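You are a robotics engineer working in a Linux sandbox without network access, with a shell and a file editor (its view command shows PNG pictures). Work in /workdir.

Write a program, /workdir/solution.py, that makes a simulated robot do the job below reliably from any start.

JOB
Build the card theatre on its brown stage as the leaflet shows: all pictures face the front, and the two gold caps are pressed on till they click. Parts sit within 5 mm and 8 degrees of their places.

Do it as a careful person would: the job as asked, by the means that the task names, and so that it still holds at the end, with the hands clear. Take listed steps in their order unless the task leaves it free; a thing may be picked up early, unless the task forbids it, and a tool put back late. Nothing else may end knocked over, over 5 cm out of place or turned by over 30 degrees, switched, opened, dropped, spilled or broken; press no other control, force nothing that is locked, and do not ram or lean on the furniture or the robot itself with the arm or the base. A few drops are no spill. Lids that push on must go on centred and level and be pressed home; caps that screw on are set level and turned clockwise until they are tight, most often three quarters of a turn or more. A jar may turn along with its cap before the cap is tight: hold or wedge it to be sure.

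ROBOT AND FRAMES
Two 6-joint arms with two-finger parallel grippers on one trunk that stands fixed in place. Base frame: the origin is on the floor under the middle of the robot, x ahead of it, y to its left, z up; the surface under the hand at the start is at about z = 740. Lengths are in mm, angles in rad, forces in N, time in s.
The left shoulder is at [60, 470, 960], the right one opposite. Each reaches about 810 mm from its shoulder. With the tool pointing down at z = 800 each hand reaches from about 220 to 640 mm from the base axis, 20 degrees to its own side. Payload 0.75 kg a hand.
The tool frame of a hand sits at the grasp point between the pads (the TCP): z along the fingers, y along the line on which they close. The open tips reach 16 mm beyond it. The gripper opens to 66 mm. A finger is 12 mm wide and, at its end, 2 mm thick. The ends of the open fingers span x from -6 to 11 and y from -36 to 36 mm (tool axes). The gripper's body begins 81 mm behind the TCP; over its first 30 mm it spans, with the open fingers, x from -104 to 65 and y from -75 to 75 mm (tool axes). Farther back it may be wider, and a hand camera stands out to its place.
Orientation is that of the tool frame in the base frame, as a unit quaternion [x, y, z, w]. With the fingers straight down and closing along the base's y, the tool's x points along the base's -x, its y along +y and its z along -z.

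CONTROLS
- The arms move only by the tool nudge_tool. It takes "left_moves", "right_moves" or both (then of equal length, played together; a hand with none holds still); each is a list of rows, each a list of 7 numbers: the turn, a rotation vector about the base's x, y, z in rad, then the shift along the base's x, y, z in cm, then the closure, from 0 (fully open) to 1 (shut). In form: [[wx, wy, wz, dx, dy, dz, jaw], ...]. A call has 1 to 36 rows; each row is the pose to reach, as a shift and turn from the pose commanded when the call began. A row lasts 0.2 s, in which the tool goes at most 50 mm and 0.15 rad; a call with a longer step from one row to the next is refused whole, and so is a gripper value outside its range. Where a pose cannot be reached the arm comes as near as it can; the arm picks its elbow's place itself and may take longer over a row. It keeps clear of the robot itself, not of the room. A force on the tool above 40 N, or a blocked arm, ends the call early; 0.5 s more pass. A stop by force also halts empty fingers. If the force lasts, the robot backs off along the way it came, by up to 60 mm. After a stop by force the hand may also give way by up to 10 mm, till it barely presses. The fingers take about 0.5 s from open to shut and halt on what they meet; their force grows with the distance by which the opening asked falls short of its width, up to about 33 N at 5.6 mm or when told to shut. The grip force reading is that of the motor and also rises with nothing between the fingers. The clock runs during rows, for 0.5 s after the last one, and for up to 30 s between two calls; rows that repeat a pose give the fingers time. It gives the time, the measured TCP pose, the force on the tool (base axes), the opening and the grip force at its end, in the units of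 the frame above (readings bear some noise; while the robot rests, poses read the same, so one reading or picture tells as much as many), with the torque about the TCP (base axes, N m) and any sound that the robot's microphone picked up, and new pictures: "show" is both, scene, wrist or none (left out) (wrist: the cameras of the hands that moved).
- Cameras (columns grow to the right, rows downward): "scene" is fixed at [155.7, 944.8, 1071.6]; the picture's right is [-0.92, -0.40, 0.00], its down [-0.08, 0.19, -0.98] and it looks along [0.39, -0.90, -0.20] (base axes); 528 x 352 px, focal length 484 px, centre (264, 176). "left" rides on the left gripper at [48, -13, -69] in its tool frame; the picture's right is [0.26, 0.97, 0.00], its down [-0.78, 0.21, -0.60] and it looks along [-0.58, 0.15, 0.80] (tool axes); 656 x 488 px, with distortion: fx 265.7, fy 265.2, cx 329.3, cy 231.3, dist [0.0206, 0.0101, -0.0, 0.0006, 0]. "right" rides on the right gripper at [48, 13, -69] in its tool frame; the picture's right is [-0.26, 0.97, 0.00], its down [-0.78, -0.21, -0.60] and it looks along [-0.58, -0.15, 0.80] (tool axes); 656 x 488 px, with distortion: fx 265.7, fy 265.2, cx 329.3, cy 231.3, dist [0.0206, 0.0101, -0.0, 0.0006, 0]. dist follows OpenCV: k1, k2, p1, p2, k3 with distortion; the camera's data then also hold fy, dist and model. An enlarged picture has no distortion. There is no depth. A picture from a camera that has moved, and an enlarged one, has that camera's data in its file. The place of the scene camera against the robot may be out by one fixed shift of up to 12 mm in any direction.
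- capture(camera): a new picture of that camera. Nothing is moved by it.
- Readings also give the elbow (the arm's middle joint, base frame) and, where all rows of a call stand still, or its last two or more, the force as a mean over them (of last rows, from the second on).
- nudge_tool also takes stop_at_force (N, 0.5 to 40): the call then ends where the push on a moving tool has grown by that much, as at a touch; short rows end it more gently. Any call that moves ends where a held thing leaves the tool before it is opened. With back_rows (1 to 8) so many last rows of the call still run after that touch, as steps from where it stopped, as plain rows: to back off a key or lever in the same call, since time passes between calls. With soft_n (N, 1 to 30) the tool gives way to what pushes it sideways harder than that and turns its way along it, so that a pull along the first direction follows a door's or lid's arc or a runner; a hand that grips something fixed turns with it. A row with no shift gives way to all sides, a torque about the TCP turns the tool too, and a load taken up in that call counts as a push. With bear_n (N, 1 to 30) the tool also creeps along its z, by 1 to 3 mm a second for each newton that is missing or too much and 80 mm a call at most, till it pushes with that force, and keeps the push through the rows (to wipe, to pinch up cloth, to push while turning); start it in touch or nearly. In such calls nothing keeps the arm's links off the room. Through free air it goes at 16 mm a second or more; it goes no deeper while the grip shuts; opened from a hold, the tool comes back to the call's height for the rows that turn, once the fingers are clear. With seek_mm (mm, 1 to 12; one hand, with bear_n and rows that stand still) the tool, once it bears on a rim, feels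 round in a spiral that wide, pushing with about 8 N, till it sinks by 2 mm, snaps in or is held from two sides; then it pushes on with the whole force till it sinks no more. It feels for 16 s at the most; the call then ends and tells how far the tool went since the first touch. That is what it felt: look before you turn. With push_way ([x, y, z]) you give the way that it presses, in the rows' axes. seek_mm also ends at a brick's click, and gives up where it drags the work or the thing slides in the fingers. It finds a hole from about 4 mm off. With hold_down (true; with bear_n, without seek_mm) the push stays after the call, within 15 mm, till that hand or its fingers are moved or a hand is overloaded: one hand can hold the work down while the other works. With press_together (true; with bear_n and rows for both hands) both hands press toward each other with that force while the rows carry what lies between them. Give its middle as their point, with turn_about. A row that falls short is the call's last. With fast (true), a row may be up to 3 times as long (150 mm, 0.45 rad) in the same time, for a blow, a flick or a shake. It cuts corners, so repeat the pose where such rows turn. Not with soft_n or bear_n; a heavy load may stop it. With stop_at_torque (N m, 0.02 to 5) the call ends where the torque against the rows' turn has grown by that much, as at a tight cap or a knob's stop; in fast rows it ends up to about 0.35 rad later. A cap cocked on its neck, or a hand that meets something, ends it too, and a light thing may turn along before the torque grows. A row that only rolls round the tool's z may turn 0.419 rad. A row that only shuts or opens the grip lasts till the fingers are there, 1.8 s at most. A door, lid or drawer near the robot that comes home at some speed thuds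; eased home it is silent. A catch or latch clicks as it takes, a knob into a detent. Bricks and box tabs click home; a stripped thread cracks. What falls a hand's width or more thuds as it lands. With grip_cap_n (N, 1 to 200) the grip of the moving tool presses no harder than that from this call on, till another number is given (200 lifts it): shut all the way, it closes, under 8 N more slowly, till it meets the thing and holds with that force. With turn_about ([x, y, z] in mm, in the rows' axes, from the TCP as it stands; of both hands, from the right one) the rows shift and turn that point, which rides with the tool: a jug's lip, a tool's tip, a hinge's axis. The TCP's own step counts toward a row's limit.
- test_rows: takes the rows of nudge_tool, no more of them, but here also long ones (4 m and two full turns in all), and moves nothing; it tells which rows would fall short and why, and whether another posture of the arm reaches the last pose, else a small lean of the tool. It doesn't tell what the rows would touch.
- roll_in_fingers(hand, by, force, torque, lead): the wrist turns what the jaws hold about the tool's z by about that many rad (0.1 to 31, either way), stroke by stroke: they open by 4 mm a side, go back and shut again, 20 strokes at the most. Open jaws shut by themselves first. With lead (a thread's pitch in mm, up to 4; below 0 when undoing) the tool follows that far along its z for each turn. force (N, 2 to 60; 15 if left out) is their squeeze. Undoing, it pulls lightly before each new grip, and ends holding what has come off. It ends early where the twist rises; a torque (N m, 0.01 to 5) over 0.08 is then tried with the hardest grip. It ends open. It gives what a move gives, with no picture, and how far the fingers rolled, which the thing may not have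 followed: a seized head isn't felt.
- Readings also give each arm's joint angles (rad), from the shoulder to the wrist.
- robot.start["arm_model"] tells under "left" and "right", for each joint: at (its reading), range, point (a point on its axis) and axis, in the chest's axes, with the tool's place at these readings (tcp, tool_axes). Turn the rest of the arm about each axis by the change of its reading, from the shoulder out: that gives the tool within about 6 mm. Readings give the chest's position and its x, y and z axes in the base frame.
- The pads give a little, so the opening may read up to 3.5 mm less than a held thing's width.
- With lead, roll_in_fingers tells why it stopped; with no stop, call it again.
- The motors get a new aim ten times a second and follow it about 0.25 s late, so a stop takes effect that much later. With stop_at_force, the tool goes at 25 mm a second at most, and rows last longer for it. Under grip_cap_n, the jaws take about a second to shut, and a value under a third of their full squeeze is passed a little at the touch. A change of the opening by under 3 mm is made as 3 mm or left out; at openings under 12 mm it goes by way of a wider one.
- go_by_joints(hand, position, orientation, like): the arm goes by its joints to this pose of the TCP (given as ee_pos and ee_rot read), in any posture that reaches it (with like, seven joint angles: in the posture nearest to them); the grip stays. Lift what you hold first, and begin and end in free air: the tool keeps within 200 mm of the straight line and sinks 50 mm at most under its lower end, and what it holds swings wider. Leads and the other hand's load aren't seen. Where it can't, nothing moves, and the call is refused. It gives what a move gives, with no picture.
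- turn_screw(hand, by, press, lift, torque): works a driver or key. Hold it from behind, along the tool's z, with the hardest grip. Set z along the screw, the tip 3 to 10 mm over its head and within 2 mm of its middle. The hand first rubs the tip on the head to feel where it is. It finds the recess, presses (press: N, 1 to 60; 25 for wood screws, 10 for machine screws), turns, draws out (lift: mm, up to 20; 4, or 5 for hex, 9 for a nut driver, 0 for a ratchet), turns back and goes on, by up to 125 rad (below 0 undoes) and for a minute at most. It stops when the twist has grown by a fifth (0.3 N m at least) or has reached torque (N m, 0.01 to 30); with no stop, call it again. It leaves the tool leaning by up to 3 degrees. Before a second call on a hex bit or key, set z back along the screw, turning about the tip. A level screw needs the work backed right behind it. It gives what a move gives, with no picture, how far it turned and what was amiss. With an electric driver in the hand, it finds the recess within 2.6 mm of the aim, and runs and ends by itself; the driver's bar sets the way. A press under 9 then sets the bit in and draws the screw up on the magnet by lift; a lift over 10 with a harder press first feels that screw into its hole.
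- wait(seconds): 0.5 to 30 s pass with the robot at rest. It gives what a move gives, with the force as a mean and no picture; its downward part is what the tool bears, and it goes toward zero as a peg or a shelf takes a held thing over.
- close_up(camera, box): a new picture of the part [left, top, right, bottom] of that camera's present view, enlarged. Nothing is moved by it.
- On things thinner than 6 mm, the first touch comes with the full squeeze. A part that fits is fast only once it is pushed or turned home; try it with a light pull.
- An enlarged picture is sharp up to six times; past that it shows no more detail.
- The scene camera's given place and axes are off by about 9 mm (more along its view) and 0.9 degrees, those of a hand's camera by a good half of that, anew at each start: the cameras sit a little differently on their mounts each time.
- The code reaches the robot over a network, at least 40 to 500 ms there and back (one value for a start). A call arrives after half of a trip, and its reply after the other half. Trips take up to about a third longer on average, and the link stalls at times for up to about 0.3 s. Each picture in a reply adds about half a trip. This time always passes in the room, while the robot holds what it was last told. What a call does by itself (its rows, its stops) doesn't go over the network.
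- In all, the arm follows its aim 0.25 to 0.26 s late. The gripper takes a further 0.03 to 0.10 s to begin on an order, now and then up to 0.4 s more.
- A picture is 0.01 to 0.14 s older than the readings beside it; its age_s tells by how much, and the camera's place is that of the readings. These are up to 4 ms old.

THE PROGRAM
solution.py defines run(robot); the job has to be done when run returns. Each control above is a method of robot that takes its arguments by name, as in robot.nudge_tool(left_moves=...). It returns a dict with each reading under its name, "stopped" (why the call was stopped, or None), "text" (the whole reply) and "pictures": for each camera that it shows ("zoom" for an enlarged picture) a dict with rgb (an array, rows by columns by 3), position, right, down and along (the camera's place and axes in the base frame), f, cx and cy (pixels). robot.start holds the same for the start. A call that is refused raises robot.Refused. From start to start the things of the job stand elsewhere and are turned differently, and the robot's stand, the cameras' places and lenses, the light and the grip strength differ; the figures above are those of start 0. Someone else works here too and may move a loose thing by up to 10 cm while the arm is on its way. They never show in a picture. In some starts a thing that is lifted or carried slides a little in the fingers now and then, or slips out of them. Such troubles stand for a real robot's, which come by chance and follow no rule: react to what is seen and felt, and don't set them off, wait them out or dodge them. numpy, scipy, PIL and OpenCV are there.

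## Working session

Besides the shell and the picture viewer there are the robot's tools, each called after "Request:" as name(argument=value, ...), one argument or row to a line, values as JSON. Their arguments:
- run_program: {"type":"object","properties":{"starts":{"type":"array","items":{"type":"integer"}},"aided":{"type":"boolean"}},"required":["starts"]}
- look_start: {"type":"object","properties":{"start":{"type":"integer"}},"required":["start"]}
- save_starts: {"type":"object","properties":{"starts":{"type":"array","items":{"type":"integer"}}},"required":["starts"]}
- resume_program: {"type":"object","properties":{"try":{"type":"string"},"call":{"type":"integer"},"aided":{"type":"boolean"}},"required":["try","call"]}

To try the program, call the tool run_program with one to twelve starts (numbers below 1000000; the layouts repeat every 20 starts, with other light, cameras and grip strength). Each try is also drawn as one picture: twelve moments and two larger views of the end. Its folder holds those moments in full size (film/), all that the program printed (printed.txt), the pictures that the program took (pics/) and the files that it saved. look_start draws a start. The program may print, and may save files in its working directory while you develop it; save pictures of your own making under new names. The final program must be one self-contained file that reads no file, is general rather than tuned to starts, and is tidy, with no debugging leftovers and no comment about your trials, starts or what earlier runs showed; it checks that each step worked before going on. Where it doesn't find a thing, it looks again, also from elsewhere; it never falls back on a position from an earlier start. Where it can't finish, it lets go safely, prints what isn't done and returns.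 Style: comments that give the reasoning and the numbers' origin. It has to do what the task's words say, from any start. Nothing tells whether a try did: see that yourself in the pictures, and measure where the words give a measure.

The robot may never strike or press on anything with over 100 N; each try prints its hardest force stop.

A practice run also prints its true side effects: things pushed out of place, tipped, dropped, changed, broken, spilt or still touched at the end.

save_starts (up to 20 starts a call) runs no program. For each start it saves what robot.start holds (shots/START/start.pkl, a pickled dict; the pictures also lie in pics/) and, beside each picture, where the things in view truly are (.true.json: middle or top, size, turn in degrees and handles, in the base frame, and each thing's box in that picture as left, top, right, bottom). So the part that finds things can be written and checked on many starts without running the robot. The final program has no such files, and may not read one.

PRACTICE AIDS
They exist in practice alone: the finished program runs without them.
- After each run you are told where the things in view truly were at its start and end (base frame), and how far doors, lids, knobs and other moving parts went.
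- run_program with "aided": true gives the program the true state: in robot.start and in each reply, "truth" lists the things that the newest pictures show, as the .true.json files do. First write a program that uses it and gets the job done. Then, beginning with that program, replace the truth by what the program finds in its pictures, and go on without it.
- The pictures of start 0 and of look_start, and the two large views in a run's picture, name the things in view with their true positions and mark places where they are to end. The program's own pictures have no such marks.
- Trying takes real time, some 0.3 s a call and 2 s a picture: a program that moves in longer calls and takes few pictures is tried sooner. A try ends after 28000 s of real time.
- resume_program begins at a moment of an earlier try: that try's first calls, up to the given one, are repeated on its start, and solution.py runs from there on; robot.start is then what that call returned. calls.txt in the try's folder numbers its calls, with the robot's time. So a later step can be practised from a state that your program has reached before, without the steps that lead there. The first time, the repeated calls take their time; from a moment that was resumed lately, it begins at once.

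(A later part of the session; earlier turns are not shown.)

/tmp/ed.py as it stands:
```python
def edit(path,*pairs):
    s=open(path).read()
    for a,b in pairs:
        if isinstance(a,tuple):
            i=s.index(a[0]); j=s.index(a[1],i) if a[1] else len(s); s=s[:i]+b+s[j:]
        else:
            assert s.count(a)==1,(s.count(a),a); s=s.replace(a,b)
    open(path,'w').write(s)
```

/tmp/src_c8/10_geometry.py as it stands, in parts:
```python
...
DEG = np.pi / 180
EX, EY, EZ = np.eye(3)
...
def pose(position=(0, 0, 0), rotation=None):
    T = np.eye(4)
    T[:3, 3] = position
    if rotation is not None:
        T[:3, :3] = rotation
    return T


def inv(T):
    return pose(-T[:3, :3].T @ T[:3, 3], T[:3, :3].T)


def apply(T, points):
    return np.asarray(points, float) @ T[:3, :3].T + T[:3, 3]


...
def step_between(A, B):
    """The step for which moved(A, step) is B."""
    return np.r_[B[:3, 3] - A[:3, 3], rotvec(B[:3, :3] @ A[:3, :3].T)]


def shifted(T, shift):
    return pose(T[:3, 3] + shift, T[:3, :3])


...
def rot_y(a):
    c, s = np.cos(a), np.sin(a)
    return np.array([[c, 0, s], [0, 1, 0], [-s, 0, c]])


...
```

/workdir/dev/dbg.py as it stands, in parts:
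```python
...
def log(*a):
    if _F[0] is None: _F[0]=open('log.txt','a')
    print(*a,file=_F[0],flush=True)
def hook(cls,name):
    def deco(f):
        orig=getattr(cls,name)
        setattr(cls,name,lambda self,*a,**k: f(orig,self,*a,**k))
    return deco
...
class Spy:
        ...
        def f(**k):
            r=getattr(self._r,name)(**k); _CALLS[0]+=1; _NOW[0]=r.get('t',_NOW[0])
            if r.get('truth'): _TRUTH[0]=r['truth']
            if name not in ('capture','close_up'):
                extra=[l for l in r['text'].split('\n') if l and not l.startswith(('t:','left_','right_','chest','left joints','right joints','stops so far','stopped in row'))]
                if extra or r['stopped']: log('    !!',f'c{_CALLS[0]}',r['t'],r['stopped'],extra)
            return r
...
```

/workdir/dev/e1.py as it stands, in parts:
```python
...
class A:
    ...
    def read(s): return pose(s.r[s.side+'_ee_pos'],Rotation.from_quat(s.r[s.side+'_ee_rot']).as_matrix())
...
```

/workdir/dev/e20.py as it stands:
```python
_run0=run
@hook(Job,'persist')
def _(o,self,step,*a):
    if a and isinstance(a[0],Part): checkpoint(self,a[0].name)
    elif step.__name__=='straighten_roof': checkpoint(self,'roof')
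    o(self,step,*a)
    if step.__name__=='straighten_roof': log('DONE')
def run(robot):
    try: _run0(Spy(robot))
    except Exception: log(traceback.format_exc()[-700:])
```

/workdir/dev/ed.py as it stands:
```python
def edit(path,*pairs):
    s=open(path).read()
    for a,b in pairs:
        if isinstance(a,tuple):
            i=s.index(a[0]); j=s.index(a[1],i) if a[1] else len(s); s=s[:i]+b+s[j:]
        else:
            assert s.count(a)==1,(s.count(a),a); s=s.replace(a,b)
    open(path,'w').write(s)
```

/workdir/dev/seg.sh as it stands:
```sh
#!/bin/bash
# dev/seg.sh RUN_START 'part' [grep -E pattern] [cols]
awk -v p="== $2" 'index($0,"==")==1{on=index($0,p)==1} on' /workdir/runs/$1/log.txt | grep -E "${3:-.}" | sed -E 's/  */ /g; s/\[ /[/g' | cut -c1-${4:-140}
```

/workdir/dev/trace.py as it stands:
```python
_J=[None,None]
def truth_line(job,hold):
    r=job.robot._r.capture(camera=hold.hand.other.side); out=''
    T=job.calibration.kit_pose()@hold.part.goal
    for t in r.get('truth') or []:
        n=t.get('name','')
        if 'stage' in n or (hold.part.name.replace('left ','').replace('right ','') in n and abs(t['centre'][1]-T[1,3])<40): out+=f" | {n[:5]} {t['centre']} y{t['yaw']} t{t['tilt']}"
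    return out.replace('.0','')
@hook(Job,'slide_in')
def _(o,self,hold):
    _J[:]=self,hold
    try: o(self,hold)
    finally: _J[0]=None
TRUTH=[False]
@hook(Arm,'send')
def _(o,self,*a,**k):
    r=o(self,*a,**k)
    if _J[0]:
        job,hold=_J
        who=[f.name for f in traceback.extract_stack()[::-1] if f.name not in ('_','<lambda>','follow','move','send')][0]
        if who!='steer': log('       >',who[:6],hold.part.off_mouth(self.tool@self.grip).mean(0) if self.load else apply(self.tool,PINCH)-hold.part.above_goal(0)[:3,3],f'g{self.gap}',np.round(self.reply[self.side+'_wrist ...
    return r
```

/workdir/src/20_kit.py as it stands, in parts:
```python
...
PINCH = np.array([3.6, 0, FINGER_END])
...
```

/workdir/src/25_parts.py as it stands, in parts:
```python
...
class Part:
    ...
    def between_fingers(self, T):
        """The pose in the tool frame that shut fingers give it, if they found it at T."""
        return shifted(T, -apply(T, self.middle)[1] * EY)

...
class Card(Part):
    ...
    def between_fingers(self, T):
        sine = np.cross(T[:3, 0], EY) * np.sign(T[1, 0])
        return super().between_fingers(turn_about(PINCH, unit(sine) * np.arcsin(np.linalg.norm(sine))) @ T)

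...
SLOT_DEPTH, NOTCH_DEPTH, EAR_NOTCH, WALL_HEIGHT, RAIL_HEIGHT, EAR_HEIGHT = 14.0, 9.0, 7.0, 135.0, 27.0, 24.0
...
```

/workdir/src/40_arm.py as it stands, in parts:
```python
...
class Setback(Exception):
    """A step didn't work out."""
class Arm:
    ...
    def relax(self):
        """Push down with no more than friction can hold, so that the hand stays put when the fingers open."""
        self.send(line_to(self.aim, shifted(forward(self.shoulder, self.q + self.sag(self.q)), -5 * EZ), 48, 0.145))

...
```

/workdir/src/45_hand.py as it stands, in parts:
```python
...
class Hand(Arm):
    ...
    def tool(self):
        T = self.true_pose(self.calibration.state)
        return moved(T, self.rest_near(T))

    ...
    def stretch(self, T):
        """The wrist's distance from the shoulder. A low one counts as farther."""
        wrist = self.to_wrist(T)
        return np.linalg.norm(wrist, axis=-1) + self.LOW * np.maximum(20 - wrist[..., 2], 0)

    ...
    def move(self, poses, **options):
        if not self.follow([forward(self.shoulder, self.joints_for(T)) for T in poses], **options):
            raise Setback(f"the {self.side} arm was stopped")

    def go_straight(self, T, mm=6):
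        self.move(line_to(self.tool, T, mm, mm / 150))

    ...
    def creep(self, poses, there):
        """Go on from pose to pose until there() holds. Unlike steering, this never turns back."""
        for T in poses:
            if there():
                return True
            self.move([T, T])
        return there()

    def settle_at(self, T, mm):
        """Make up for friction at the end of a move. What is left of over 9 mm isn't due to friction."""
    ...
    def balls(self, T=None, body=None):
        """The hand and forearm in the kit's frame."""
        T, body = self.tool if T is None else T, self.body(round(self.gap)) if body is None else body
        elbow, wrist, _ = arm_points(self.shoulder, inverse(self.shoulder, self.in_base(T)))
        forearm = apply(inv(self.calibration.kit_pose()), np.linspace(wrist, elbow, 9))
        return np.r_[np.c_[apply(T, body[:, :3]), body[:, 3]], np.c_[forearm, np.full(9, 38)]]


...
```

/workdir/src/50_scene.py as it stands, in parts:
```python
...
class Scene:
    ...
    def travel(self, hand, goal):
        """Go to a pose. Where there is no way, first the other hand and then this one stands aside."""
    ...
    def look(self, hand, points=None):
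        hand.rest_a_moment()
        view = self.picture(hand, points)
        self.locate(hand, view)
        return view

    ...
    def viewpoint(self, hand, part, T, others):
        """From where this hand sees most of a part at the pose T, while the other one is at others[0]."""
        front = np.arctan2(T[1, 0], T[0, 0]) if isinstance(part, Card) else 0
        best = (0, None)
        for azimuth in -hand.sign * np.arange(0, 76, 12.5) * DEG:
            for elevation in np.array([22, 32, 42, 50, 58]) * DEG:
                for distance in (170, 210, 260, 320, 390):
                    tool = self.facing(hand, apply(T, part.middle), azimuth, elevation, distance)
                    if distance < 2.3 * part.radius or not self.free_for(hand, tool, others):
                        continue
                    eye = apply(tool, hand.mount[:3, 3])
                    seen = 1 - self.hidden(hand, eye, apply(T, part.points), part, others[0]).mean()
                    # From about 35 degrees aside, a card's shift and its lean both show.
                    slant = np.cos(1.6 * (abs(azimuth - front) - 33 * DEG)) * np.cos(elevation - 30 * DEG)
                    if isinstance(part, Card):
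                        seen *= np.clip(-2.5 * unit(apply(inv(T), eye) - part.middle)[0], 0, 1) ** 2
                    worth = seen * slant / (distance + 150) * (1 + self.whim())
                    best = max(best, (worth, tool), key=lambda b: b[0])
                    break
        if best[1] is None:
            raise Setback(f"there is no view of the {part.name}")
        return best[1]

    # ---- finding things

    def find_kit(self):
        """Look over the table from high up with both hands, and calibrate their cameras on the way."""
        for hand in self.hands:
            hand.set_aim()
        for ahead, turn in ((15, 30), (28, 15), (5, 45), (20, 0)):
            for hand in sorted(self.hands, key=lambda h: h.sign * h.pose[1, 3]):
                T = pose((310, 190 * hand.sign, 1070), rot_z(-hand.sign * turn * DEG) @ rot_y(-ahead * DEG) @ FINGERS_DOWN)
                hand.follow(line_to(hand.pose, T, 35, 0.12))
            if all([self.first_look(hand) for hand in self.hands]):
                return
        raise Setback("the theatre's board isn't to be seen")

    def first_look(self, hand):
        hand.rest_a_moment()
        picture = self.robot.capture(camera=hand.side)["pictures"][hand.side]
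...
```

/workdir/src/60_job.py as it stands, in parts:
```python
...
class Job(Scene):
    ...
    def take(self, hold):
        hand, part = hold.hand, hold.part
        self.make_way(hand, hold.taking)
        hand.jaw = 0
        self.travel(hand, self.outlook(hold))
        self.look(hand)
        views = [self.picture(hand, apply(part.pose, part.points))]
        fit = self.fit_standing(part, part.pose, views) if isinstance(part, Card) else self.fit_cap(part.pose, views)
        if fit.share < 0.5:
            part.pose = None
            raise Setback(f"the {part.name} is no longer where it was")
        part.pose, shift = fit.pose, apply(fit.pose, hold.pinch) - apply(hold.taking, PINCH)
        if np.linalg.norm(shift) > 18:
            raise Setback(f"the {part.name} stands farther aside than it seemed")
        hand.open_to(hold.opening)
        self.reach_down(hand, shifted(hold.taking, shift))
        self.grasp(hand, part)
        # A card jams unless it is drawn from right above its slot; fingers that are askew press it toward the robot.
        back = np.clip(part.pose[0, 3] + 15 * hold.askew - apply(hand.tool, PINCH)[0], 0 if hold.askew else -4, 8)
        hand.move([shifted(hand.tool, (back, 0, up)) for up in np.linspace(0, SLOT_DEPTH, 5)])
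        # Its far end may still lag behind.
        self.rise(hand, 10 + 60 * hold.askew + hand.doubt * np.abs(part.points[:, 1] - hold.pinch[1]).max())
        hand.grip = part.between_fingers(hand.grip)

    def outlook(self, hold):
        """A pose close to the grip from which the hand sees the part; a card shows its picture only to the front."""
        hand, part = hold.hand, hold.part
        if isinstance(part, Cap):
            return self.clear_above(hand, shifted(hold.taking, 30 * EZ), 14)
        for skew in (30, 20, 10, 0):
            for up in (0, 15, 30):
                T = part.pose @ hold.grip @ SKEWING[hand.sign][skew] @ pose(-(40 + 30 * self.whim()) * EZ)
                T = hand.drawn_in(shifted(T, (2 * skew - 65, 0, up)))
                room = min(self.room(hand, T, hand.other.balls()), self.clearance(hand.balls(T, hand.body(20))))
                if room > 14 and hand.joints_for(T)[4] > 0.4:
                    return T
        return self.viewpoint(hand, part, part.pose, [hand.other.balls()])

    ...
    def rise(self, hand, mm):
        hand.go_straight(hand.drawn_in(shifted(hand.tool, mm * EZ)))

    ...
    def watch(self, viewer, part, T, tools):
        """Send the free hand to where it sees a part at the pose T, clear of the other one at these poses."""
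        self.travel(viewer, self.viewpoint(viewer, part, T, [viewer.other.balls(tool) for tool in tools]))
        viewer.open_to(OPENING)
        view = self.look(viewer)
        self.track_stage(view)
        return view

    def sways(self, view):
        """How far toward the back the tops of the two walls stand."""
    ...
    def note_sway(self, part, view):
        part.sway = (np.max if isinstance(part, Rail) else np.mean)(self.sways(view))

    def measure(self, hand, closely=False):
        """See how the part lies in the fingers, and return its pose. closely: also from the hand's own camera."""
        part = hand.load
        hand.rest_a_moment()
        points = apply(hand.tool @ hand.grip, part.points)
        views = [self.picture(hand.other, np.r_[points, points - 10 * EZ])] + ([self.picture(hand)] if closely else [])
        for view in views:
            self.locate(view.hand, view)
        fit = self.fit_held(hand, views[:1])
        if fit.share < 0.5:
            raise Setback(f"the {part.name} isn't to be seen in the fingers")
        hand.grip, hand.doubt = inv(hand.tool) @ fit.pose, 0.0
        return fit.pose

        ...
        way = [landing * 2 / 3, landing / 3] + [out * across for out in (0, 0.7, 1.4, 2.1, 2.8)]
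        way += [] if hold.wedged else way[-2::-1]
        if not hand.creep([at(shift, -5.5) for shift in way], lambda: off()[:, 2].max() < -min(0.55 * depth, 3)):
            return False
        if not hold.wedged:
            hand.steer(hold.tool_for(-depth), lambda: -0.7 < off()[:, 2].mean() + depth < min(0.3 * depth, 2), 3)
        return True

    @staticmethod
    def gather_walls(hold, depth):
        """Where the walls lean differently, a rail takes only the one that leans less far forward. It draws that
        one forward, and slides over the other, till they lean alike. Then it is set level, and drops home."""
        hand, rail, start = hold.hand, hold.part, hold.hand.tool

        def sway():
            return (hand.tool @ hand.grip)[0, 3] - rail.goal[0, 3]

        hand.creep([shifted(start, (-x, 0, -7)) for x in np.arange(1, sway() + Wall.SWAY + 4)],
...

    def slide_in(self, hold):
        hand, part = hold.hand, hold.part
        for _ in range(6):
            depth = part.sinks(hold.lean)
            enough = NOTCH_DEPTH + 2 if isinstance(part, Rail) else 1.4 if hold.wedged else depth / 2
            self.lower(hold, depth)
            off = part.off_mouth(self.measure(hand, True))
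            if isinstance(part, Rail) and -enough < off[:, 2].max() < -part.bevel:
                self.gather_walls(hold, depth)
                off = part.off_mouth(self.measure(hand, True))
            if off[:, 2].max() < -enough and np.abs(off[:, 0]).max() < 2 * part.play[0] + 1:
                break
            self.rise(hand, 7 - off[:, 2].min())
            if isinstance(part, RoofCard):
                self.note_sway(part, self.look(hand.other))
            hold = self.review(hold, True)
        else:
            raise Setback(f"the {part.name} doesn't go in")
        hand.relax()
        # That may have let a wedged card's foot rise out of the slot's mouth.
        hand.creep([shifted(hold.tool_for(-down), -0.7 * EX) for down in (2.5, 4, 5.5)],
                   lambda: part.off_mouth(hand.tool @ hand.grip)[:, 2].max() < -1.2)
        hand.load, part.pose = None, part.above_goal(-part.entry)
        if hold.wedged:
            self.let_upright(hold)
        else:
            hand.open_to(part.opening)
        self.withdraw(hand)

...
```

```bash
cd /workdir && python3 - <<'E'
exec(open('/workdir/dev/ed.py').read())
edit('src/60_job.py',
(("        # A card jams unless it is drawn","    def outlook"),'''        if isinstance(part, Card):
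            self.draw_out(hold)
        # A card may have turned in the fingers, with its far end still in the slot.
        self.rise(hand, np.clip(0.6 * np.abs(part.points[:, 1] - hold.pinch[1]).max(), 25, 45) + 60 * hold.askew)

    @staticmethod
    def draw_out(hold):
        """Pull a card out of the rack. It jams unless it is kept upright, and askew fingers press it toward the robot.

        Until it is free, such fingers can't shut, and it lies against the end of the front one.
        """
        hand, card = hold.hand, hold.part
        upright = shifted(hand.tool, (card.pose[0, 3] - apply(hand.tool, PINCH)[0]) * EX)
        hand.move([shifted(upright, (15 * hold.askew, 0, up)) for up in np.linspace(0, SLOT_DEPTH, 5)])
        for _ in range(12):
            up, spare = hand.tool[2, 3] - upright[2, 3], hand.gap - card.thickness
            if up > SLOT_DEPTH - 4 and spare < 0.3:
                hand.grip = card.between_fingers(hand.grip)
                return
            hand.move([shifted(upright, (spare / 2, 0, up + 4))] * 2, insist=0.9)
        hand.relax()
        hand.load = None
        raise Setback(f"the {card.name} sticks in the rack")

'''),
("""        self.travel(viewer, self.viewpoint(viewer, part, T, [viewer.other.balls(tool) for tool in tools]))
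""","""        hand, before = viewer.other, viewer.other.tool
        self.travel(viewer, self.viewpoint(viewer, part, T, [hand.balls(tool) for tool in tools]))
        if hand.load and np.linalg.norm(step_between(before, hand.tool)[:3]) > 20:
            self.travel(hand, before)
"""),
("""        part.sway = (np.max if isinstance(part, Rail) else np.mean)(self.sways(view))
""","""        backdrop, arch = self.sways(view)
        part.sway = backdrop if isinstance(part, Rail) else (backdrop + arch) / 2
"""),
(("    @staticmethod\n    def gather_walls","    def slide_in"),'''    def gather_walls(self, hand):
        """Where the walls lean differently, a rail takes only one of them, and tips in the fingers. Raised off the
        other one, which friction would drag along, it draws the first till they lean alike; there it is pushed home.
        """
        rail, start = hand.load, hand.tool
        ends = apply(start @ hand.grip, rail.ends) - rail.goal[:3, 3]
        hand.settle_at(shifted(start, 3 * EZ), 1.2)
        backdrop, arch = self.sways(self.look(hand.other))
        rail.sway = backdrop if ends[ends[:, 2].argmax(), 0] > 0 else arch
        shift = rail.sway - ends[:, 0].mean()
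        hand.go_straight(shifted(start, (shift, 0, 3)), 2)
        hand.settle_at(shifted(start, (shift, 0, 3)), 1.2)
        hand.creep([shifted(start, (shift, 0, -down)) for down in (2, 5, 8, 11)],
                   lambda: hand.tool[2, 3] < start[2, 3] - 3)

'''),
("self.gather_walls(hold, depth)","self.gather_walls(hand)"),
)
edit('dev/trace.py',("TRUTH=[False]","""@hook(Arm,'follow')
def _(o,self,*a,**k):
    r=o(self,*a,**k)
    if any(f.name=='draw_out' for f in traceback.extract_stack()): log('       ^',apply(self.tool,PINCH)-self.load.pose[:3,3],f'g{self.gap} s{self.stretch(self.tool):.0f}',np.round(self.reply[self.side+'_wrist_force']).astype(int))
    return r
TRUTH=[False]"""))
E
grep -B2 -A0 "SETBACK the left arm was stopped" runs/048_start47/log.txt | cut -c1-420 | head -4
```

```text
     steer l True 3 [-93.3  -1.9 145.9 -92.8  -1.9 145.8] [ 0.9 -0.7 -1.4  0.1 -0.2 -0. ] s450 c410 t486 gap 1.3 F [0.9, -0.4, 2.4]
    !! c411 492.6 None ['left hand out of reach, approached as far as the arm can: row 31 (row 31: joint 6 at its end (1 is at the shoulder); short by 7.0 mm and 0.017 rad)']
SETBACK the left arm was stopped c412 move < go_straight < reach_down < lay_down < persist < finish < run < run < <module> < _ru
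--
```

```bash
cd /workdir && python3 - <<'E'
exec(open('/workdir/dev/ed.py').read())
edit('src/60_job.py',
("""        part = hand.load
        T = pose((-105, 0, 2), rot_y(-30 * DEG * isinstance(part, Card))) @ inv(hand.grip)
""","""        leans = (30, 15, 5, -15) if isinstance(hand.load, Card) else (0,)
        T = max((pose((-105, 0, 2), rot_y(-lean * DEG)) @ inv(hand.grip) for lean in leans), key=hand.at_ease)
"""))
E
grep -hE "!!" runs/*/log.txt | sed -E 's/c[0-9]+ [0-9.]+//; s/[0-9.]+/N/g' | cut -c1-130 | sort | uniq -c | sort -rn | head; grep -lE "left the tool|thud" runs/*/log.txt; grep -c "doesn't click" runs/0[34]*/log.txt | grep -v ":0"; dev/seg.sh 048_start47 'left cap' '' 130 | head -22; dev/build.sh dev/dbg.py dev/trace.py dev/e20.py
```

```text
     62     !!  None ['heard: snap']
     14     !!  stopped in row N (left hand): the force on the tool passed its limit at N N (the readings are from after the stop); the co
     12     !!  None ['the left tool went since the first touch: [-N, N, N]']
     12     !!  None ['left hand out of reach, approached as far as the arm can: row N (row N: joint N at its end (N is at the shoulder); 
     11     !!  stopped in row N (right hand): the force on the tool passed its limit at N N (the readings are from after the stop); the c
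     11     !!  stopped in row N (right hand): it sank and bears again, or is held from two sides; the commanded pose is now the measured 
      5     !!  stopped in row N (left hand): it sank and bears again, or is held from two sides; the commanded pose is now the measured o
      3     !!  None ['the right tool went since the first touch: [N, N, -N]']
      3     !!  None ['the right tool went since the first touch: [-N, -N, N]']
      2     !!  stopped in row N (right hand): the held thing left the tool; the commanded pose is now the measured one []
runs/039_start11/log.txt
runs/047_start42/log.txt
runs/052_start52/log.txt
runs/030_start3/log.txt:1
runs/042_start3/log.txt:1
runs/042_start4/log.txt:1
runs/048_start47/log.txt:1
== left cap r t0 (0,5) a0 L0 c111 t130 real160
 loc r OK f266 n1 851 0.86 [-0.2 0.4 0.5 0.1 -0. -0. ] 
 cap #33 55 0.73 [-132.4 99.3 -0. ] [0. 0.4 -0.1]
 jaw r 36.0 [0.6 0.9 0. 0.2 -0.2 0. ] c116 t136 gap 35.6 F [-1.9, -4.6, 1.6]
 steer r True 4 [-0.3 -0.4 -1.9 -0. -0. 0.1] s569 c121 t141 gap 35.6 F [8.1, 14.4, -2.8]
 steer r False 4 [0.7 0.8 2.3 0.2 -0. -0.1] s570 c126 t147 gap 35.6 F [-2.4, -5.0, 2.3]
 jaw r 0 [0.1 -0.8 -1.1 -0.3 -0.1 0.1] c127 t148 gap 16.6 F [-5.1, -10.8, 2.4]
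 loc r OK f266 n1 429 0.80 [-0.9 0.3 -0.1 0. -0.1 0.1] 
 stage [(132, 0.98), (386, 0.96)] [1.1, 0.7, -0.22]
 cap #34 22 0.63 [-60.3 35.4 21.1] [0.7 0. -0.1]
 steer r True 5 [-0.9 -1.5 3.1 -0.9 -1.5 3.1] [0.3 0.1 0.1 -0.1 0.1 -0. ] s554 c138 t161 gap 16.6 F [-7.6, -10.6, 1.7]
 steer r True 2 [-0.4 0.8 -4.6 -0.4 0.8 -4.6] [-0.4 0.7 -0.6 0.1 0.1 -0.1] s555 c141 t165 gap 16.6 F [5.4, 8.9, -3.7]
 steer r True 0 [-73.5 63.1 -6.4 -73.5 63.1 -6.4] [-0.4 -0.3 -1.1 -0.1 -0.1 -0.1] s570 c145 t173 gap 16.6 F [1.5, 3.1, 2.8]
 steer r True 3 [-72.7 63.8 -17.3 -72.7 63.8 -17.3] [0.4 0.3 -0. 0. -0.1 -0. ] s570 c149 t177 gap 16.6 F [6.8, 14.0, -3.1]
 jaw r 36.0 [-0.4 -0.9 -1.4 0.1 -0. 0.4] c150 t178 gap 35.6 F [6.4, 15.5, -3.1]
SETBACK the left cap doesn't click c150 press_on < build < persist < run < run < <module> < _run_code < _run_module_as_main
 jaw l 66.0 [0.1 -0.1 0.1 -0. -0. -0. ] c153 t181 gap 66.0 F [0.4, -0.7, -0.4]
 jaw r 35.6 [0.1 0.1 0.1 0. -0. -0. ] c157 t185 gap 35.6 F [-2.4, -4.7, 0.0]
 loc r OK f266 n1 1026 0.92 [0.2 -0.3 -0.1 0.1 -0.1 -0. ] 
 cap #35 35 0.92 [-140. 96. 0.] [2.3 3. -0. ]
== left cap r t8 (0,5) a0 L0 c161 t189 real218
 loc r OK f266 n1 834 0.88 [-0.2 0.3 0.3 0.1 -0.1 0. ] 
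2248 solution.py
```

Request:
run_program(
  starts=[47,49,52,55,43,44,62,58,53,54],
)

```text
start 47: the program ran to its end; ended at 1027 s after 720 calls; force stops 0; side effects: none; picture: runs/053_start47/film.png
truly, at the start (base frame, mm): blue waves card middle [340.0, 252.0, 775.0], turned -90.0 degrees; teal waves card middle [340.0, -277.0, 779.0], turned -90.0 degrees; duck figure middle [340.0, 140.0, 790.0], turned -90.0 degrees; frog figure middle [340.0, -357.0, 787.0], turned -90.0 degrees; boat figure middle [340.0, -417.0, 797.0], turned -90.0 degrees; reeds card middle [395.0, 147.0, 800.0], turned -90.0 degrees; reeds card middle [395.0, -277.0, 800.0], turned -90.0 degrees; blossom tree middle [393.0, 247.0, 808.0], turned -90.0 degrees; autumn tree middle [394.0, -377.0, 808.0], turned -90.0 degrees; backdrop middle [558.0, 207.0, 827.0], turned -90.0 degrees; curtain arch middle [563.0, -337.0, 827.0], turned -90.0 degrees; roof rail middle [450.0, 207.0, 773.0], turned -90.0 degrees; roof rail middle [450.0, -337.0, 773.0], turned -90.0 degrees; purple bunting card middle [505.0, 207.0, 779.0], turned -90.0 degrees; cream bunting card middle [505.0, -337.0, 779.0], turned -90.0 degrees; footlight cap middle [321.0, -25.0, 765.0], turned -21.0 degrees
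truly, at the end (base frame, mm): blue waves card middle [439.0, -65.0, 776.0], turned -90.0 degrees; teal waves card middle [502.0, -64.0, 780.0], turned -90.0 degrees; duck figure middle [460.0, -44.0, 791.0], turned -90.0 degrees; frog figure middle [460.0, -94.0, 788.0], turned -90.0 degrees; boat figure middle [523.0, -72.0, 798.0], turned -90.0 degrees; reeds card middle [481.0, -6.0, 801.0], turned -90.0 degrees; reeds card middle [480.0, -122.0, 801.0], turned -90.0 degrees; blossom tree middle [523.0, -15.0, 809.0], turned -90.0 degrees; autumn tree middle [522.0, -122.0, 809.0], turned -90.0 degrees; backdrop middle [545.0, -64.0, 828.0], turned -90.0 degrees; curtain arch middle [419.0, -63.0, 828.0], turned -90.0 degrees; roof rail middle [484.0, 14.0, 891.0], turned 0.0 degrees; roof rail middle [483.0, -142.0, 891.0], turned 180.0 degrees; purple bunting card middle [504.0, -66.0, 892.0], turned -90.0 degrees; cream bunting card middle [462.0, -65.0, 892.0], turned -90.0 degrees; footlight cap middle [391.0, -99.0, 776.0], turned -21.0 degrees
The theatre is built.

start 49: the program ran to its end; ended at 1371 s after 729 calls; force stops 0; side effects: none; picture: runs/053_start49/film.png
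truly, at the start (base frame, mm): blue waves card middle [290.0, 252.0, 775.0], turned -90.0 degrees; teal waves card middle [290.0, -277.0, 779.0], turned -90.0 degrees; duck figure middle [290.0, 139.0, 790.0], turned -90.0 degrees; frog figure middle [290.0, -357.0, 787.0], turned -90.0 degrees; boat figure middle [290.0, -417.0, 797.0], turned -90.0 degrees; reeds card middle [345.0, 147.0, 800.0], turned -90.0 degrees; reeds card middle [345.0, -277.0, 800.0], turned -90.0 degrees; blossom tree middle [343.0, 247.0, 808.0], turned -90.0 degrees; autumn tree middle [343.0, -377.0, 808.0], turned -90.0 degrees; backdrop middle [508.0, 207.0, 827.0], turned -90.0 degrees; curtain arch middle [513.0, -337.0, 827.0], turned -90.0 degrees; roof rail middle [400.0, 207.0, 773.0], turned -90.0 degrees; roof rail middle [400.0, -337.0, 773.0], turned -90.0 degrees; purple bunting card middle [455.0, 207.0, 779.0], turned -90.0 degrees; cream bunting card middle [455.0, -337.0, 779.0], turned -90.0 degrees; footlight cap middle [275.0, -149.0, 765.0], turned -90.0 degrees
truly, at the end (base frame, mm): blue waves card middle [389.0, -65.0, 776.0], turned -90.0 degrees; teal waves card middle [452.0, -64.0, 780.0], turned -90.0 degrees; duck figure middle [410.0, -45.0, 791.0], turned -91.0 degrees; frog figure middle [410.0, -94.0, 788.0], turned -90.0 degrees; boat figure middle [473.0, -72.0, 798.0], turned -90.0 degrees; reeds card middle [431.0, -7.0, 801.0], turned -90.0 degrees; reeds card middle [431.0, -122.0, 801.0], turned -90.0 degrees; blossom tree middle [471.0, -15.0, 809.0], turned -90.0 degrees; autumn tree middle [472.0, -122.0, 809.0], turned -90.0 degrees; backdrop middle [494.0, -64.0, 828.0], turned -90.0 degrees; curtain arch middle [368.0, -64.0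, 828.0], turned -90.0 degrees; roof rail middle [431.0, 14.0, 891.0], turned 0.0 degrees; roof rail middle [431.0, -142.0, 891.0], turned 180.0 degrees; purple bunting card middle [452.0, -66.0, 892.0], turned -90.0 degrees; cream bunting card middle [410.0, -64.0, 892.0], turned -90.0 degrees; footlight cap middle [341.0, -29.0, 776.0], turned -38.0 degrees
The theatre is built.

start 52: the program ran to its end; ended at 1035 s after 785 calls; force stops 0; side effects: none; picture: runs/053_start52/film.png
truly, at the start (base frame, mm): blue waves card middle [490.0, 352.0, 775.0], turned -90.0 degrees; teal waves card middle [490.0, -177.0, 779.0], turned -90.0 degrees; duck figure middle [490.0, 240.0, 790.0], turned -90.0 degrees; frog figure middle [490.0, -257.0, 787.0], turned -90.0 degrees; boat figure middle [490.0, -317.0, 797.0], turned -90.0 degrees; reeds card middle [545.0, 247.0, 800.0], turned -90.0 degrees; reeds card middle [545.0, -177.0, 800.0], turned -90.0 degrees; blossom tree middle [543.0, 347.0, 808.0], turned -90.0 degrees; autumn tree middle [544.0, -277.0, 808.0], turned -90.0 degrees; backdrop middle [708.0, 307.0, 827.0], turned -90.0 degrees; curtain arch middle [713.0, -237.0, 827.0], turned -90.0 degrees; roof rail middle [600.0, 307.0, 773.0], turned -90.0 degrees; roof rail middle [600.0, -237.0, 773.0], turned -90.0 degrees; purple bunting card middle [655.0, 307.0, 779.0], turned -90.0 degrees; cream bunting card middle [655.0, -237.0, 779.0], turned -90.0 degrees; footlight cap middle [460.0, 75.0, 765.0], turned -153.0 degrees
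truly, at the end (base frame, mm): blue waves card middle [587.0, 36.0, 776.0], turned -90.0 degrees; teal waves card middle [650.0, 36.0, 780.0], turned -90.0 degrees; duck figure middle [607.0, 56.0, 792.0], turned -90.0 degrees; frog figure middle [609.0, 6.0, 788.0], turned -90.0 degrees; boat figure middle [672.0, 28.0, 798.0], turned -90.0 degrees; reeds card middle [630.0, 94.0, 801.0], turned -90.0 degrees; reeds card middle [630.0, -22.0, 801.0], turned -90.0 degrees; blossom tree middle [670.0, 86.0, 809.0], turned -90.0 degrees; autumn tree middle [672.0, -23.0, 809.0], turned -90.0 degrees; backdrop middle [690.0, 36.0, 828.0], turned -90.0 degrees; curtain arch middle [658.0, -290.0, 787.0], turned -104.0 degrees; roof rail middle [600.0, 307.0, 773.0], turned -90.0 degrees; roof rail middle [600.0, -237.0, 773.0], turned -90.0 degrees; purple bunting card middle [655.0, 307.0, 779.0], turned -90.0 degrees; cream bunting card middle [655.0, -237.0, 779.0], turned -90.0 degrees; footlight cap middle [540.0, 71.0, 776.0], turned -161.0 degrees
Trying again: the left cap is no longer where it was
Trying again: the right arm was stopped
Trying again: the arch isn't to be seen
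Trying again: the arch isn't to be seen
Trying again: the arch isn't to be seen
Stopped, because the arch isn't to be seen. Not done: arch, right rail, left rail, purple bunting, cream bunting.

start 55: the program ran to its end; ended at 1439 s after 931 calls; force stops 0; side effects: none; picture: runs/053_start55/film.png
truly, at the start (base frame, mm): blue waves card middle [440.0, 352.0, 775.0], turned -90.0 degrees; teal waves card middle [440.0, -177.0, 779.0], turned -90.0 degrees; duck figure middle [440.0, 239.0, 790.0], turned -90.0 degrees; frog figure middle [440.0, -257.0, 787.0], turned -90.0 degrees; boat figure middle [440.0, -317.0, 797.0], turned -90.0 degrees; reeds card middle [495.0, 247.0, 800.0], turned -90.0 degrees; reeds card middle [495.0, -177.0, 800.0], turned -90.0 degrees; blossom tree middle [493.0, 347.0, 808.0], turned -90.0 degrees; autumn tree middle [493.0, -277.0, 808.0], turned -90.0 degrees; backdrop middle [658.0, 307.0, 827.0], turned -90.0 degrees; curtain arch middle [663.0, -237.0, 827.0], turned -90.0 degrees; roof rail middle [550.0, 307.0, 773.0], turned -90.0 degrees; roof rail middle [550.0, -237.0, 773.0], turned -90.0 degrees; purple bunting card middle [605.0, 307.0, 779.0], turned -90.0 degrees; cream bunting card middle [605.0, -237.0, 779.0], turned -90.0 degrees; footlight cap middle [425.0, 119.0, 765.0], turned -90.0 degrees
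truly, at the end (base frame, mm): blue waves card middle [539.0, 34.0, 776.0], turned -90.0 degrees; teal waves card middle [602.0, 35.0, 780.0], turned -90.0 degrees; duck figure middle [560.0, 54.0, 791.0], turned -90.0 degrees; frog figure middle [560.0, 5.0, 788.0], turned -90.0 degrees; boat figure middle [621.0, 27.0, 798.0], turned -90.0 degrees; reeds card middle [581.0, 92.0, 801.0], turned -90.0 degrees; reeds card middle [579.0, -23.0, 801.0], turned -90.0 degrees; blossom tree middle [620.0, 84.0, 809.0], turned -90.0 degrees; autumn tree middle [621.0, -24.0, 809.0], turned -90.0 degrees; backdrop middle [644.0, 34.0, 828.0], turned -90.0 degrees; curtain arch middle [518.0, 34.0, 828.0], turned -90.0 degrees; roof rail middle [581.0, 112.0, 891.0], turned 0.0 degrees; roof rail middle [581.0, -44.0, 891.0], turned -180.0 degrees; purple bunting card middle [602.0, 34.0, 892.0], turned -90.0 degrees; cream bunting card middle [560.0, 35.0, 892.0], turned -90.0 degrees; footlight cap middle [491.0, 69.0, 776.0], turned -90.0 degrees
Trying again: the left cap is no longer where it was
Trying again: the left cap is no longer where it was
Trying again: the left arm was stopped
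Trying again: the cream bunting stands farther aside than it seemed
The theatre is built.

start 43: the program ran to its end; ended at 973 s after 663 calls; force stops 0; side effects: none; picture: runs/053_start43/film.png
truly, at the start (base frame, mm): blue waves card middle [490.0, 352.0, 775.0], turned -90.0 degrees; teal waves card middle [490.0, -177.0, 779.0], turned -90.0 degrees; duck figure middle [490.0, 239.0, 790.0], turned -90.0 degrees; frog figure middle [490.0, -257.0, 787.0], turned -90.0 degrees; boat figure middle [490.0, -317.0, 797.0], turned -90.0 degrees; reeds card middle [545.0, 247.0, 800.0], turned -90.0 degrees; reeds card middle [545.0, -177.0, 800.0], turned -90.0 degrees; blossom tree middle [543.0, 347.0, 808.0], turned -90.0 degrees; autumn tree middle [543.0, -277.0, 808.0], turned -90.0 degrees; backdrop middle [708.0, 307.0, 827.0], turned -90.0 degrees; curtain arch middle [713.0, -237.0, 827.0], turned -90.0 degrees; roof rail middle [600.0, 307.0, 773.0], turned -90.0 degrees; roof rail middle [600.0, -237.0, 773.0], turned -90.0 degrees; purple bunting card middle [655.0, 307.0, 779.0], turned -90.0 degrees; cream bunting card middle [655.0, -237.0, 779.0], turned -90.0 degrees; footlight cap middle [475.0, 119.0, 765.0], turned -90.0 degrees
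truly, at the end (base frame, mm): blue waves card middle [588.0, 35.0, 776.0], turned -90.0 degrees; teal waves card middle [651.0, 35.0, 780.0], turned -90.0 degrees; duck figure middle [609.0, 55.0, 791.0], turned -90.0 degrees; frog figure middle [608.0, 4.0, 789.0], turned -90.0 degrees; boat figure middle [672.0, 27.0, 798.0], turned -90.0 degrees; reeds card middle [629.0, 94.0, 801.0], turned -90.0 degrees; reeds card middle [628.0, -22.0, 801.0], turned -90.0 degrees; blossom tree middle [543.0, 347.0, 808.0], turned -90.0 degrees; autumn tree middle [627.0, 11.0, 791.0], turned -126.0 degrees; backdrop middle [708.0, 307.0, 827.0], turned -90.0 degrees; curtain arch middle [713.0, -237.0, 827.0], turned -90.0 degrees; roof rail middle [600.0, 307.0, 773.0], turned -90.0 degrees; roof rail middle [600.0, -237.0, 773.0], turned -90.0 degrees; purple bunting card middle [655.0, 307.0, 779.0], turned -90.0 degrees; cream bunting card middle [655.0, -237.0, 779.0], turned -90.0 degrees; footlight cap middle [540.0, 71.0, 776.0], turned -91.0 degrees
Trying again: the autumn tree isn't in its place
Trying again: the autumn tree isn't to be seen
Trying again: the autumn tree isn't to be seen
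Trying again: the autumn tree isn't to be seen
Stopped, because the autumn tree isn't to be seen. Not done: autumn tree, blossom tree, backdrop, arch, right rail, left rail, purple bunting, cream bunting.

start 44: the program ran to its end; ended at 1241 s after 788 calls; force stops 0; side effects: none; picture: runs/053_start44/film.png
truly, at the start (base frame, mm): blue waves card middle [490.0, 352.0, 775.0], turned -90.0 degrees; teal waves card middle [490.0, -177.0, 779.0], turned -90.0 degrees; duck figure middle [490.0, 239.0, 790.0], turned -90.0 degrees; frog figure middle [490.0, -257.0, 787.0], turned -90.0 degrees; boat figure middle [490.0, -317.0, 797.0], turned -90.0 degrees; reeds card middle [545.0, 247.0, 800.0], turned -90.0 degrees; reeds card middle [545.0, -177.0, 800.0], turned -90.0 degrees; blossom tree middle [543.0, 347.0, 808.0], turned -90.0 degrees; autumn tree middle [543.0, -277.0, 808.0], turned -90.0 degrees; backdrop middle [708.0, 307.0, 827.0], turned -90.0 degrees; curtain arch middle [713.0, -237.0, 827.0], turned -90.0 degrees; roof rail middle [600.0, 307.0, 773.0], turned -90.0 degrees; roof rail middle [600.0, -237.0, 773.0], turned -90.0 degrees; purple bunting card middle [655.0, 307.0, 779.0], turned -90.0 degrees; cream bunting card middle [655.0, -237.0, 779.0], turned -90.0 degrees; footlight cap middle [476.0, 68.0, 765.0], turned 57.0 degrees
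truly, at the end (base frame, mm): blue waves card middle [588.0, 36.0, 776.0], turned -90.0 degrees; teal waves card middle [651.0, 36.0, 780.0], turned -90.0 degrees; duck figure middle [609.0, 55.0, 791.0], turned -90.0 degrees; frog figure middle [609.0, 5.0, 788.0], turned -90.0 degrees; boat figure middle [672.0, 28.0, 798.0], turned -90.0 degrees; reeds card middle [630.0, 94.0, 801.0], turned -90.0 degrees; reeds card middle [630.0, -22.0, 801.0], turned -90.0 degrees; blossom tree middle [669.0, 85.0, 809.0], turned -90.0 degrees; autumn tree middle [669.0, -22.0, 809.0], turned -90.0 degrees; backdrop middle [692.0, 35.0, 828.0], turned -90.0 degrees; curtain arch middle [566.0, 36.0, 828.0], turned -90.0 degrees; roof rail middle [629.0, 113.0, 891.0], turned 0.0 degrees; roof rail middle [629.0, -43.0, 891.0], turned 180.0 degrees; purple bunting card middle [650.0, 35.0, 892.0], turned -90.0 degrees; cream bunting card middle [608.0, 34.0, 892.0], turned -90.0 degrees; footlight cap middle [540.0, 71.0, 776.0], turned 57.0 degrees
The theatre is built.

start 62: the program ran to its end; ended at 1313 s after 897 calls; force stops 0; side effects: none; picture: runs/053_start62/film.png
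truly, at the start (base frame, mm): blue waves card middle [490.0, 252.0, 775.0], turned -90.0 degrees; teal waves card middle [490.0, -277.0, 779.0], turned -90.0 degrees; duck figure middle [490.0, 139.0, 790.0], turned -90.0 degrees; boat figure middle [490.0, -417.0, 797.0], turned -90.0 degrees; reeds card middle [545.0, 147.0, 800.0], turned -90.0 degrees; reeds card middle [545.0, -277.0, 800.0], turned -90.0 degrees; blossom tree middle [543.0, 247.0, 808.0], turned -90.0 degrees; autumn tree middle [543.0, -377.0, 808.0], turned -90.0 degrees; backdrop middle [708.0, 207.0, 827.0], turned -90.0 degrees; curtain arch middle [713.0, -337.0, 827.0], turned -90.0 degrees; roof rail middle [600.0, 207.0, 773.0], turned -90.0 degrees; roof rail middle [600.0, -337.0, 773.0], turned -90.0 degrees; purple bunting card middle [655.0, 207.0, 779.0], turned -90.0 degrees; cream bunting card middle [655.0, -337.0, 779.0], turned -90.0 degrees; footlight cap middle [460.0, 27.0, 765.0], turned 95.0 degrees; footlight cap middle [475.0, -138.0, 765.0], turned 69.0 degrees
truly, at the end (base frame, mm): blue waves card middle [589.0, -64.0, 776.0], turned -90.0 degrees; teal waves card middle [651.0, -64.0, 780.0], turned -90.0 degrees; duck figure middle [610.0, -45.0, 791.0], turned -89.0 degrees; frog figure middle [610.0, -94.0, 788.0], turned -90.0 degrees; boat figure middle [672.0, -72.0, 798.0], turned -90.0 degrees; reeds card middle [631.0, -6.0, 801.0], turned -90.0 degrees; reeds card middle [631.0, -123.0, 801.0], turned -90.0 degrees; blossom tree middle [671.0, -14.0, 809.0], turned -90.0 degrees; autumn tree middle [671.0, -122.0, 809.0], turned -90.0 degrees; backdrop middle [694.0, -64.0, 828.0], turned -90.0 degrees; curtain arch middle [568.0, -64.0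, 828.0], turned -90.0 degrees; roof rail middle [631.0, 14.0, 891.0], turned 0.0 degrees; roof rail middle [631.0, -142.0, 891.0], turned 180.0 degrees; purple bunting card middle [652.0, -65.0, 892.0], turned -90.0 degrees; cream bunting card middle [610.0, -64.0, 892.0], turned -90.0 degrees; footlight cap middle [541.0, -99.0, 776.0], turned 90.0 degrees
Trying again: the right cap is no longer where it was
Trying again: the cream bunting sticks in the rack
Trying again: the cream bunting sticks in the rack
Trying again: the cream bunting sticks in the rack
The theatre is built.

start 58: the program ran to its end; ended at 1073 s after 773 calls; force stops 0; side effects: none; picture: runs/053_start58/film.png
truly, at the start (base frame, mm): blue waves card middle [340.0, 352.0, 775.0], turned -90.0 degrees; teal waves card middle [340.0, -177.0, 779.0], turned -90.0 degrees; duck figure middle [340.0, 239.0, 790.0], turned -90.0 degrees; frog figure middle [340.0, -257.0, 787.0], turned -90.0 degrees; boat figure middle [340.0, -317.0, 797.0], turned -90.0 degrees; reeds card middle [395.0, 247.0, 800.0], turned -90.0 degrees; reeds card middle [395.0, -177.0, 800.0], turned -90.0 degrees; blossom tree middle [393.0, 347.0, 808.0], turned -90.0 degrees; autumn tree middle [393.0, -277.0, 808.0], turned -90.0 degrees; backdrop middle [558.0, 307.0, 827.0], turned -90.0 degrees; curtain arch middle [563.0, -237.0, 827.0], turned -90.0 degrees; roof rail middle [450.0, 307.0, 773.0], turned -90.0 degrees; roof rail middle [450.0, -237.0, 773.0], turned -90.0 degrees; purple bunting card middle [505.0, 307.0, 779.0], turned -90.0 degrees; cream bunting card middle [505.0, -237.0, 779.0], turned -90.0 degrees; footlight cap middle [325.0, 119.0, 765.0], turned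 -90.0 degrees
truly, at the end (base frame, mm): blue waves card middle [439.0, 35.0, 776.0], turned -90.0 degrees; teal waves card middle [502.0, 35.0, 780.0], turned -90.0 degrees; duck figure middle [460.0, 54.0, 791.0], turned -90.0 degrees; frog figure middle [460.0, 5.0, 788.0], turned -90.0 degrees; boat figure middle [523.0, 28.0, 798.0], turned -90.0 degrees; reeds card middle [481.0, 93.0, 801.0], turned -90.0 degrees; reeds card middle [481.0, -23.0, 801.0], turned -90.0 degrees; blossom tree middle [523.0, 85.0, 809.0], turned -90.0 degrees; autumn tree middle [525.0, -23.0, 809.0], turned -90.0 degrees; backdrop middle [543.0, 36.0, 828.0], turned -90.0 degrees; curtain arch middle [418.0, 35.0, 828.0], turned -90.0 degrees; roof rail middle [481.0, 113.0, 891.0], turned 0.0 degrees; roof rail middle [481.0, -42.0, 891.0], turned -180.0 degrees; purple bunting card middle [502.0, 35.0, 892.0], turned -90.0 degrees; cream bunting card middle [460.0, 36.0, 892.0], turned -90.0 degrees
Trying again: the left cap is no longer where it was
The theatre is built.

start 53: the program ran to its end; ended at 1098 s after 725 calls; force stops 0; side effects: none; picture: runs/053_start53/film.png
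truly, at the start (base frame, mm): blue waves card middle [390.0, 302.0, 775.0], turned -90.0 degrees; teal waves card middle [390.0, -227.0, 779.0], turned -90.0 degrees; duck figure middle [390.0, 189.0, 790.0], turned -90.0 degrees; frog figure middle [390.0, -307.0, 787.0], turned -90.0 degrees; boat figure middle [390.0, -367.0, 797.0], turned -90.0 degrees; reeds card middle [445.0, 197.0, 800.0], turned -90.0 degrees; reeds card middle [445.0, -227.0, 800.0], turned -90.0 degrees; blossom tree middle [443.0, 297.0, 808.0], turned -90.0 degrees; backdrop middle [608.0, 257.0, 827.0], turned -90.0 degrees; curtain arch middle [613.0, -287.0, 827.0], turned -90.0 degrees; roof rail middle [500.0, 257.0, 773.0], turned -90.0 degrees; roof rail middle [500.0, -287.0, 773.0], turned -90.0 degrees; purple bunting card middle [555.0, 257.0, 779.0], turned -90.0 degrees; cream bunting card middle [555.0, -287.0, 779.0], turned -90.0 degrees; footlight cap middle [375.0, 69.0, 765.0], turned -90.0 degrees; footlight cap middle [375.0, -99.0, 765.0], turned -90.0 degrees
truly, at the end (base frame, mm): blue waves card middle [489.0, -15.0, 776.0], turned -90.0 degrees; teal waves card middle [552.0, -14.0, 780.0], turned -90.0 degrees; duck figure middle [510.0, 5.0, 791.0], turned -91.0 degrees; frog figure middle [510.0, -45.0, 788.0], turned -90.0 degrees; boat figure middle [573.0, -22.0, 798.0], turned -90.0 degrees; reeds card middle [531.0, 44.0, 801.0], turned -90.0 degrees; reeds card middle [531.0, -72.0, 801.0], turned -90.0 degrees; blossom tree middle [573.0, 36.0, 809.0], turned -90.0 degrees; autumn tree middle [575.0, -72.0, 809.0], turned -90.0 degrees; backdrop middle [594.0, -15.0, 828.0], turned -90.0 degrees; curtain arch middle [468.0, -15.0, 828.0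], turned -90.0 degrees; roof rail middle [531.0, 64.0, 891.0], turned 0.0 degrees; roof rail middle [531.0, -93.0, 891.0], turned 180.0 degrees; purple bunting card middle [552.0, -13.0, 892.0], turned -90.0 degrees; cream bunting card middle [510.0, -14.0, 892.0], turned -90.0 degrees; footlight cap middle [441.0, 21.0, 776.0], turned -90.0 degrees
The theatre is built.

start 54: the program ran to its end; ended at 1452 s after 788 calls; force stops 0; side effects: none; picture: runs/053_start54/film.png
truly, at the start (base frame, mm): blue waves card middle [390.0, 402.0, 775.0], turned -90.0 degrees; teal waves card middle [390.0, -127.0, 779.0], turned -90.0 degrees; duck figure middle [390.0, 290.0, 790.0], turned -90.0 degrees; frog figure middle [390.0, -207.0, 787.0], turned -90.0 degrees; boat figure middle [390.0, -267.0, 797.0], turned -90.0 degrees; reeds card middle [445.0, 297.0, 800.0], turned -90.0 degrees; reeds card middle [445.0, -127.0, 800.0], turned -90.0 degrees; blossom tree middle [443.0, 397.0, 808.0], turned -90.0 degrees; autumn tree middle [444.0, -227.0, 808.0], turned -90.0 degrees; backdrop middle [608.0, 357.0, 827.0], turned -90.0 degrees; curtain arch middle [613.0, -187.0, 827.0], turned -90.0 degrees; roof rail middle [500.0, 357.0, 773.0], turned -90.0 degrees; roof rail middle [500.0, -187.0, 773.0], turned -90.0 degrees; purple bunting card middle [555.0, 357.0, 779.0], turned -90.0 degrees; cream bunting card middle [555.0, -187.0, 779.0], turned -90.0 degrees; footlight cap middle [366.0, 165.0, 765.0], turned -112.0 degrees
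truly, at the end (base frame, mm): blue waves card middle [489.0, 84.0, 776.0], turned -90.0 degrees; teal waves card middle [552.0, 84.0, 780.0], turned -90.0 degrees; duck figure middle [510.0, 103.0, 791.0], turned -90.0 degrees; frog figure middle [510.0, 55.0, 788.0], turned -90.0 degrees; boat figure middle [573.0, 76.0, 798.0], turned -89.0 degrees; reeds card middle [531.0, 26.0, 801.0], turned -90.0 degrees; blossom tree middle [571.0, 134.0, 809.0], turned -90.0 degrees; autumn tree middle [571.0, 26.0, 809.0], turned -90.0 degrees; backdrop middle [594.0, 84.0, 828.0], turned -90.0 degrees; curtain arch middle [468.0, 84.0, 828.0], turned -90.0 degrees; roof rail middle [531.0, 162.0, 891.0], turned 0.0 degrees; roof rail middle [531.0, 6.0, 891.0], turned 180.0 degrees; purple bunting card middle [552.0, 83.0, 892.0], turned -90.0 degrees; cream bunting card middle [510.0, 86.0, 892.0], turned -90.0 degrees; footlight cap middle [441.0, 119.0, 776.0], turned -112.0 degrees; footlight cap middle [441.0, 49.0, 776.0], turned -90.0 degrees
Trying again: the left cap doesn't click
The theatre is built.
```

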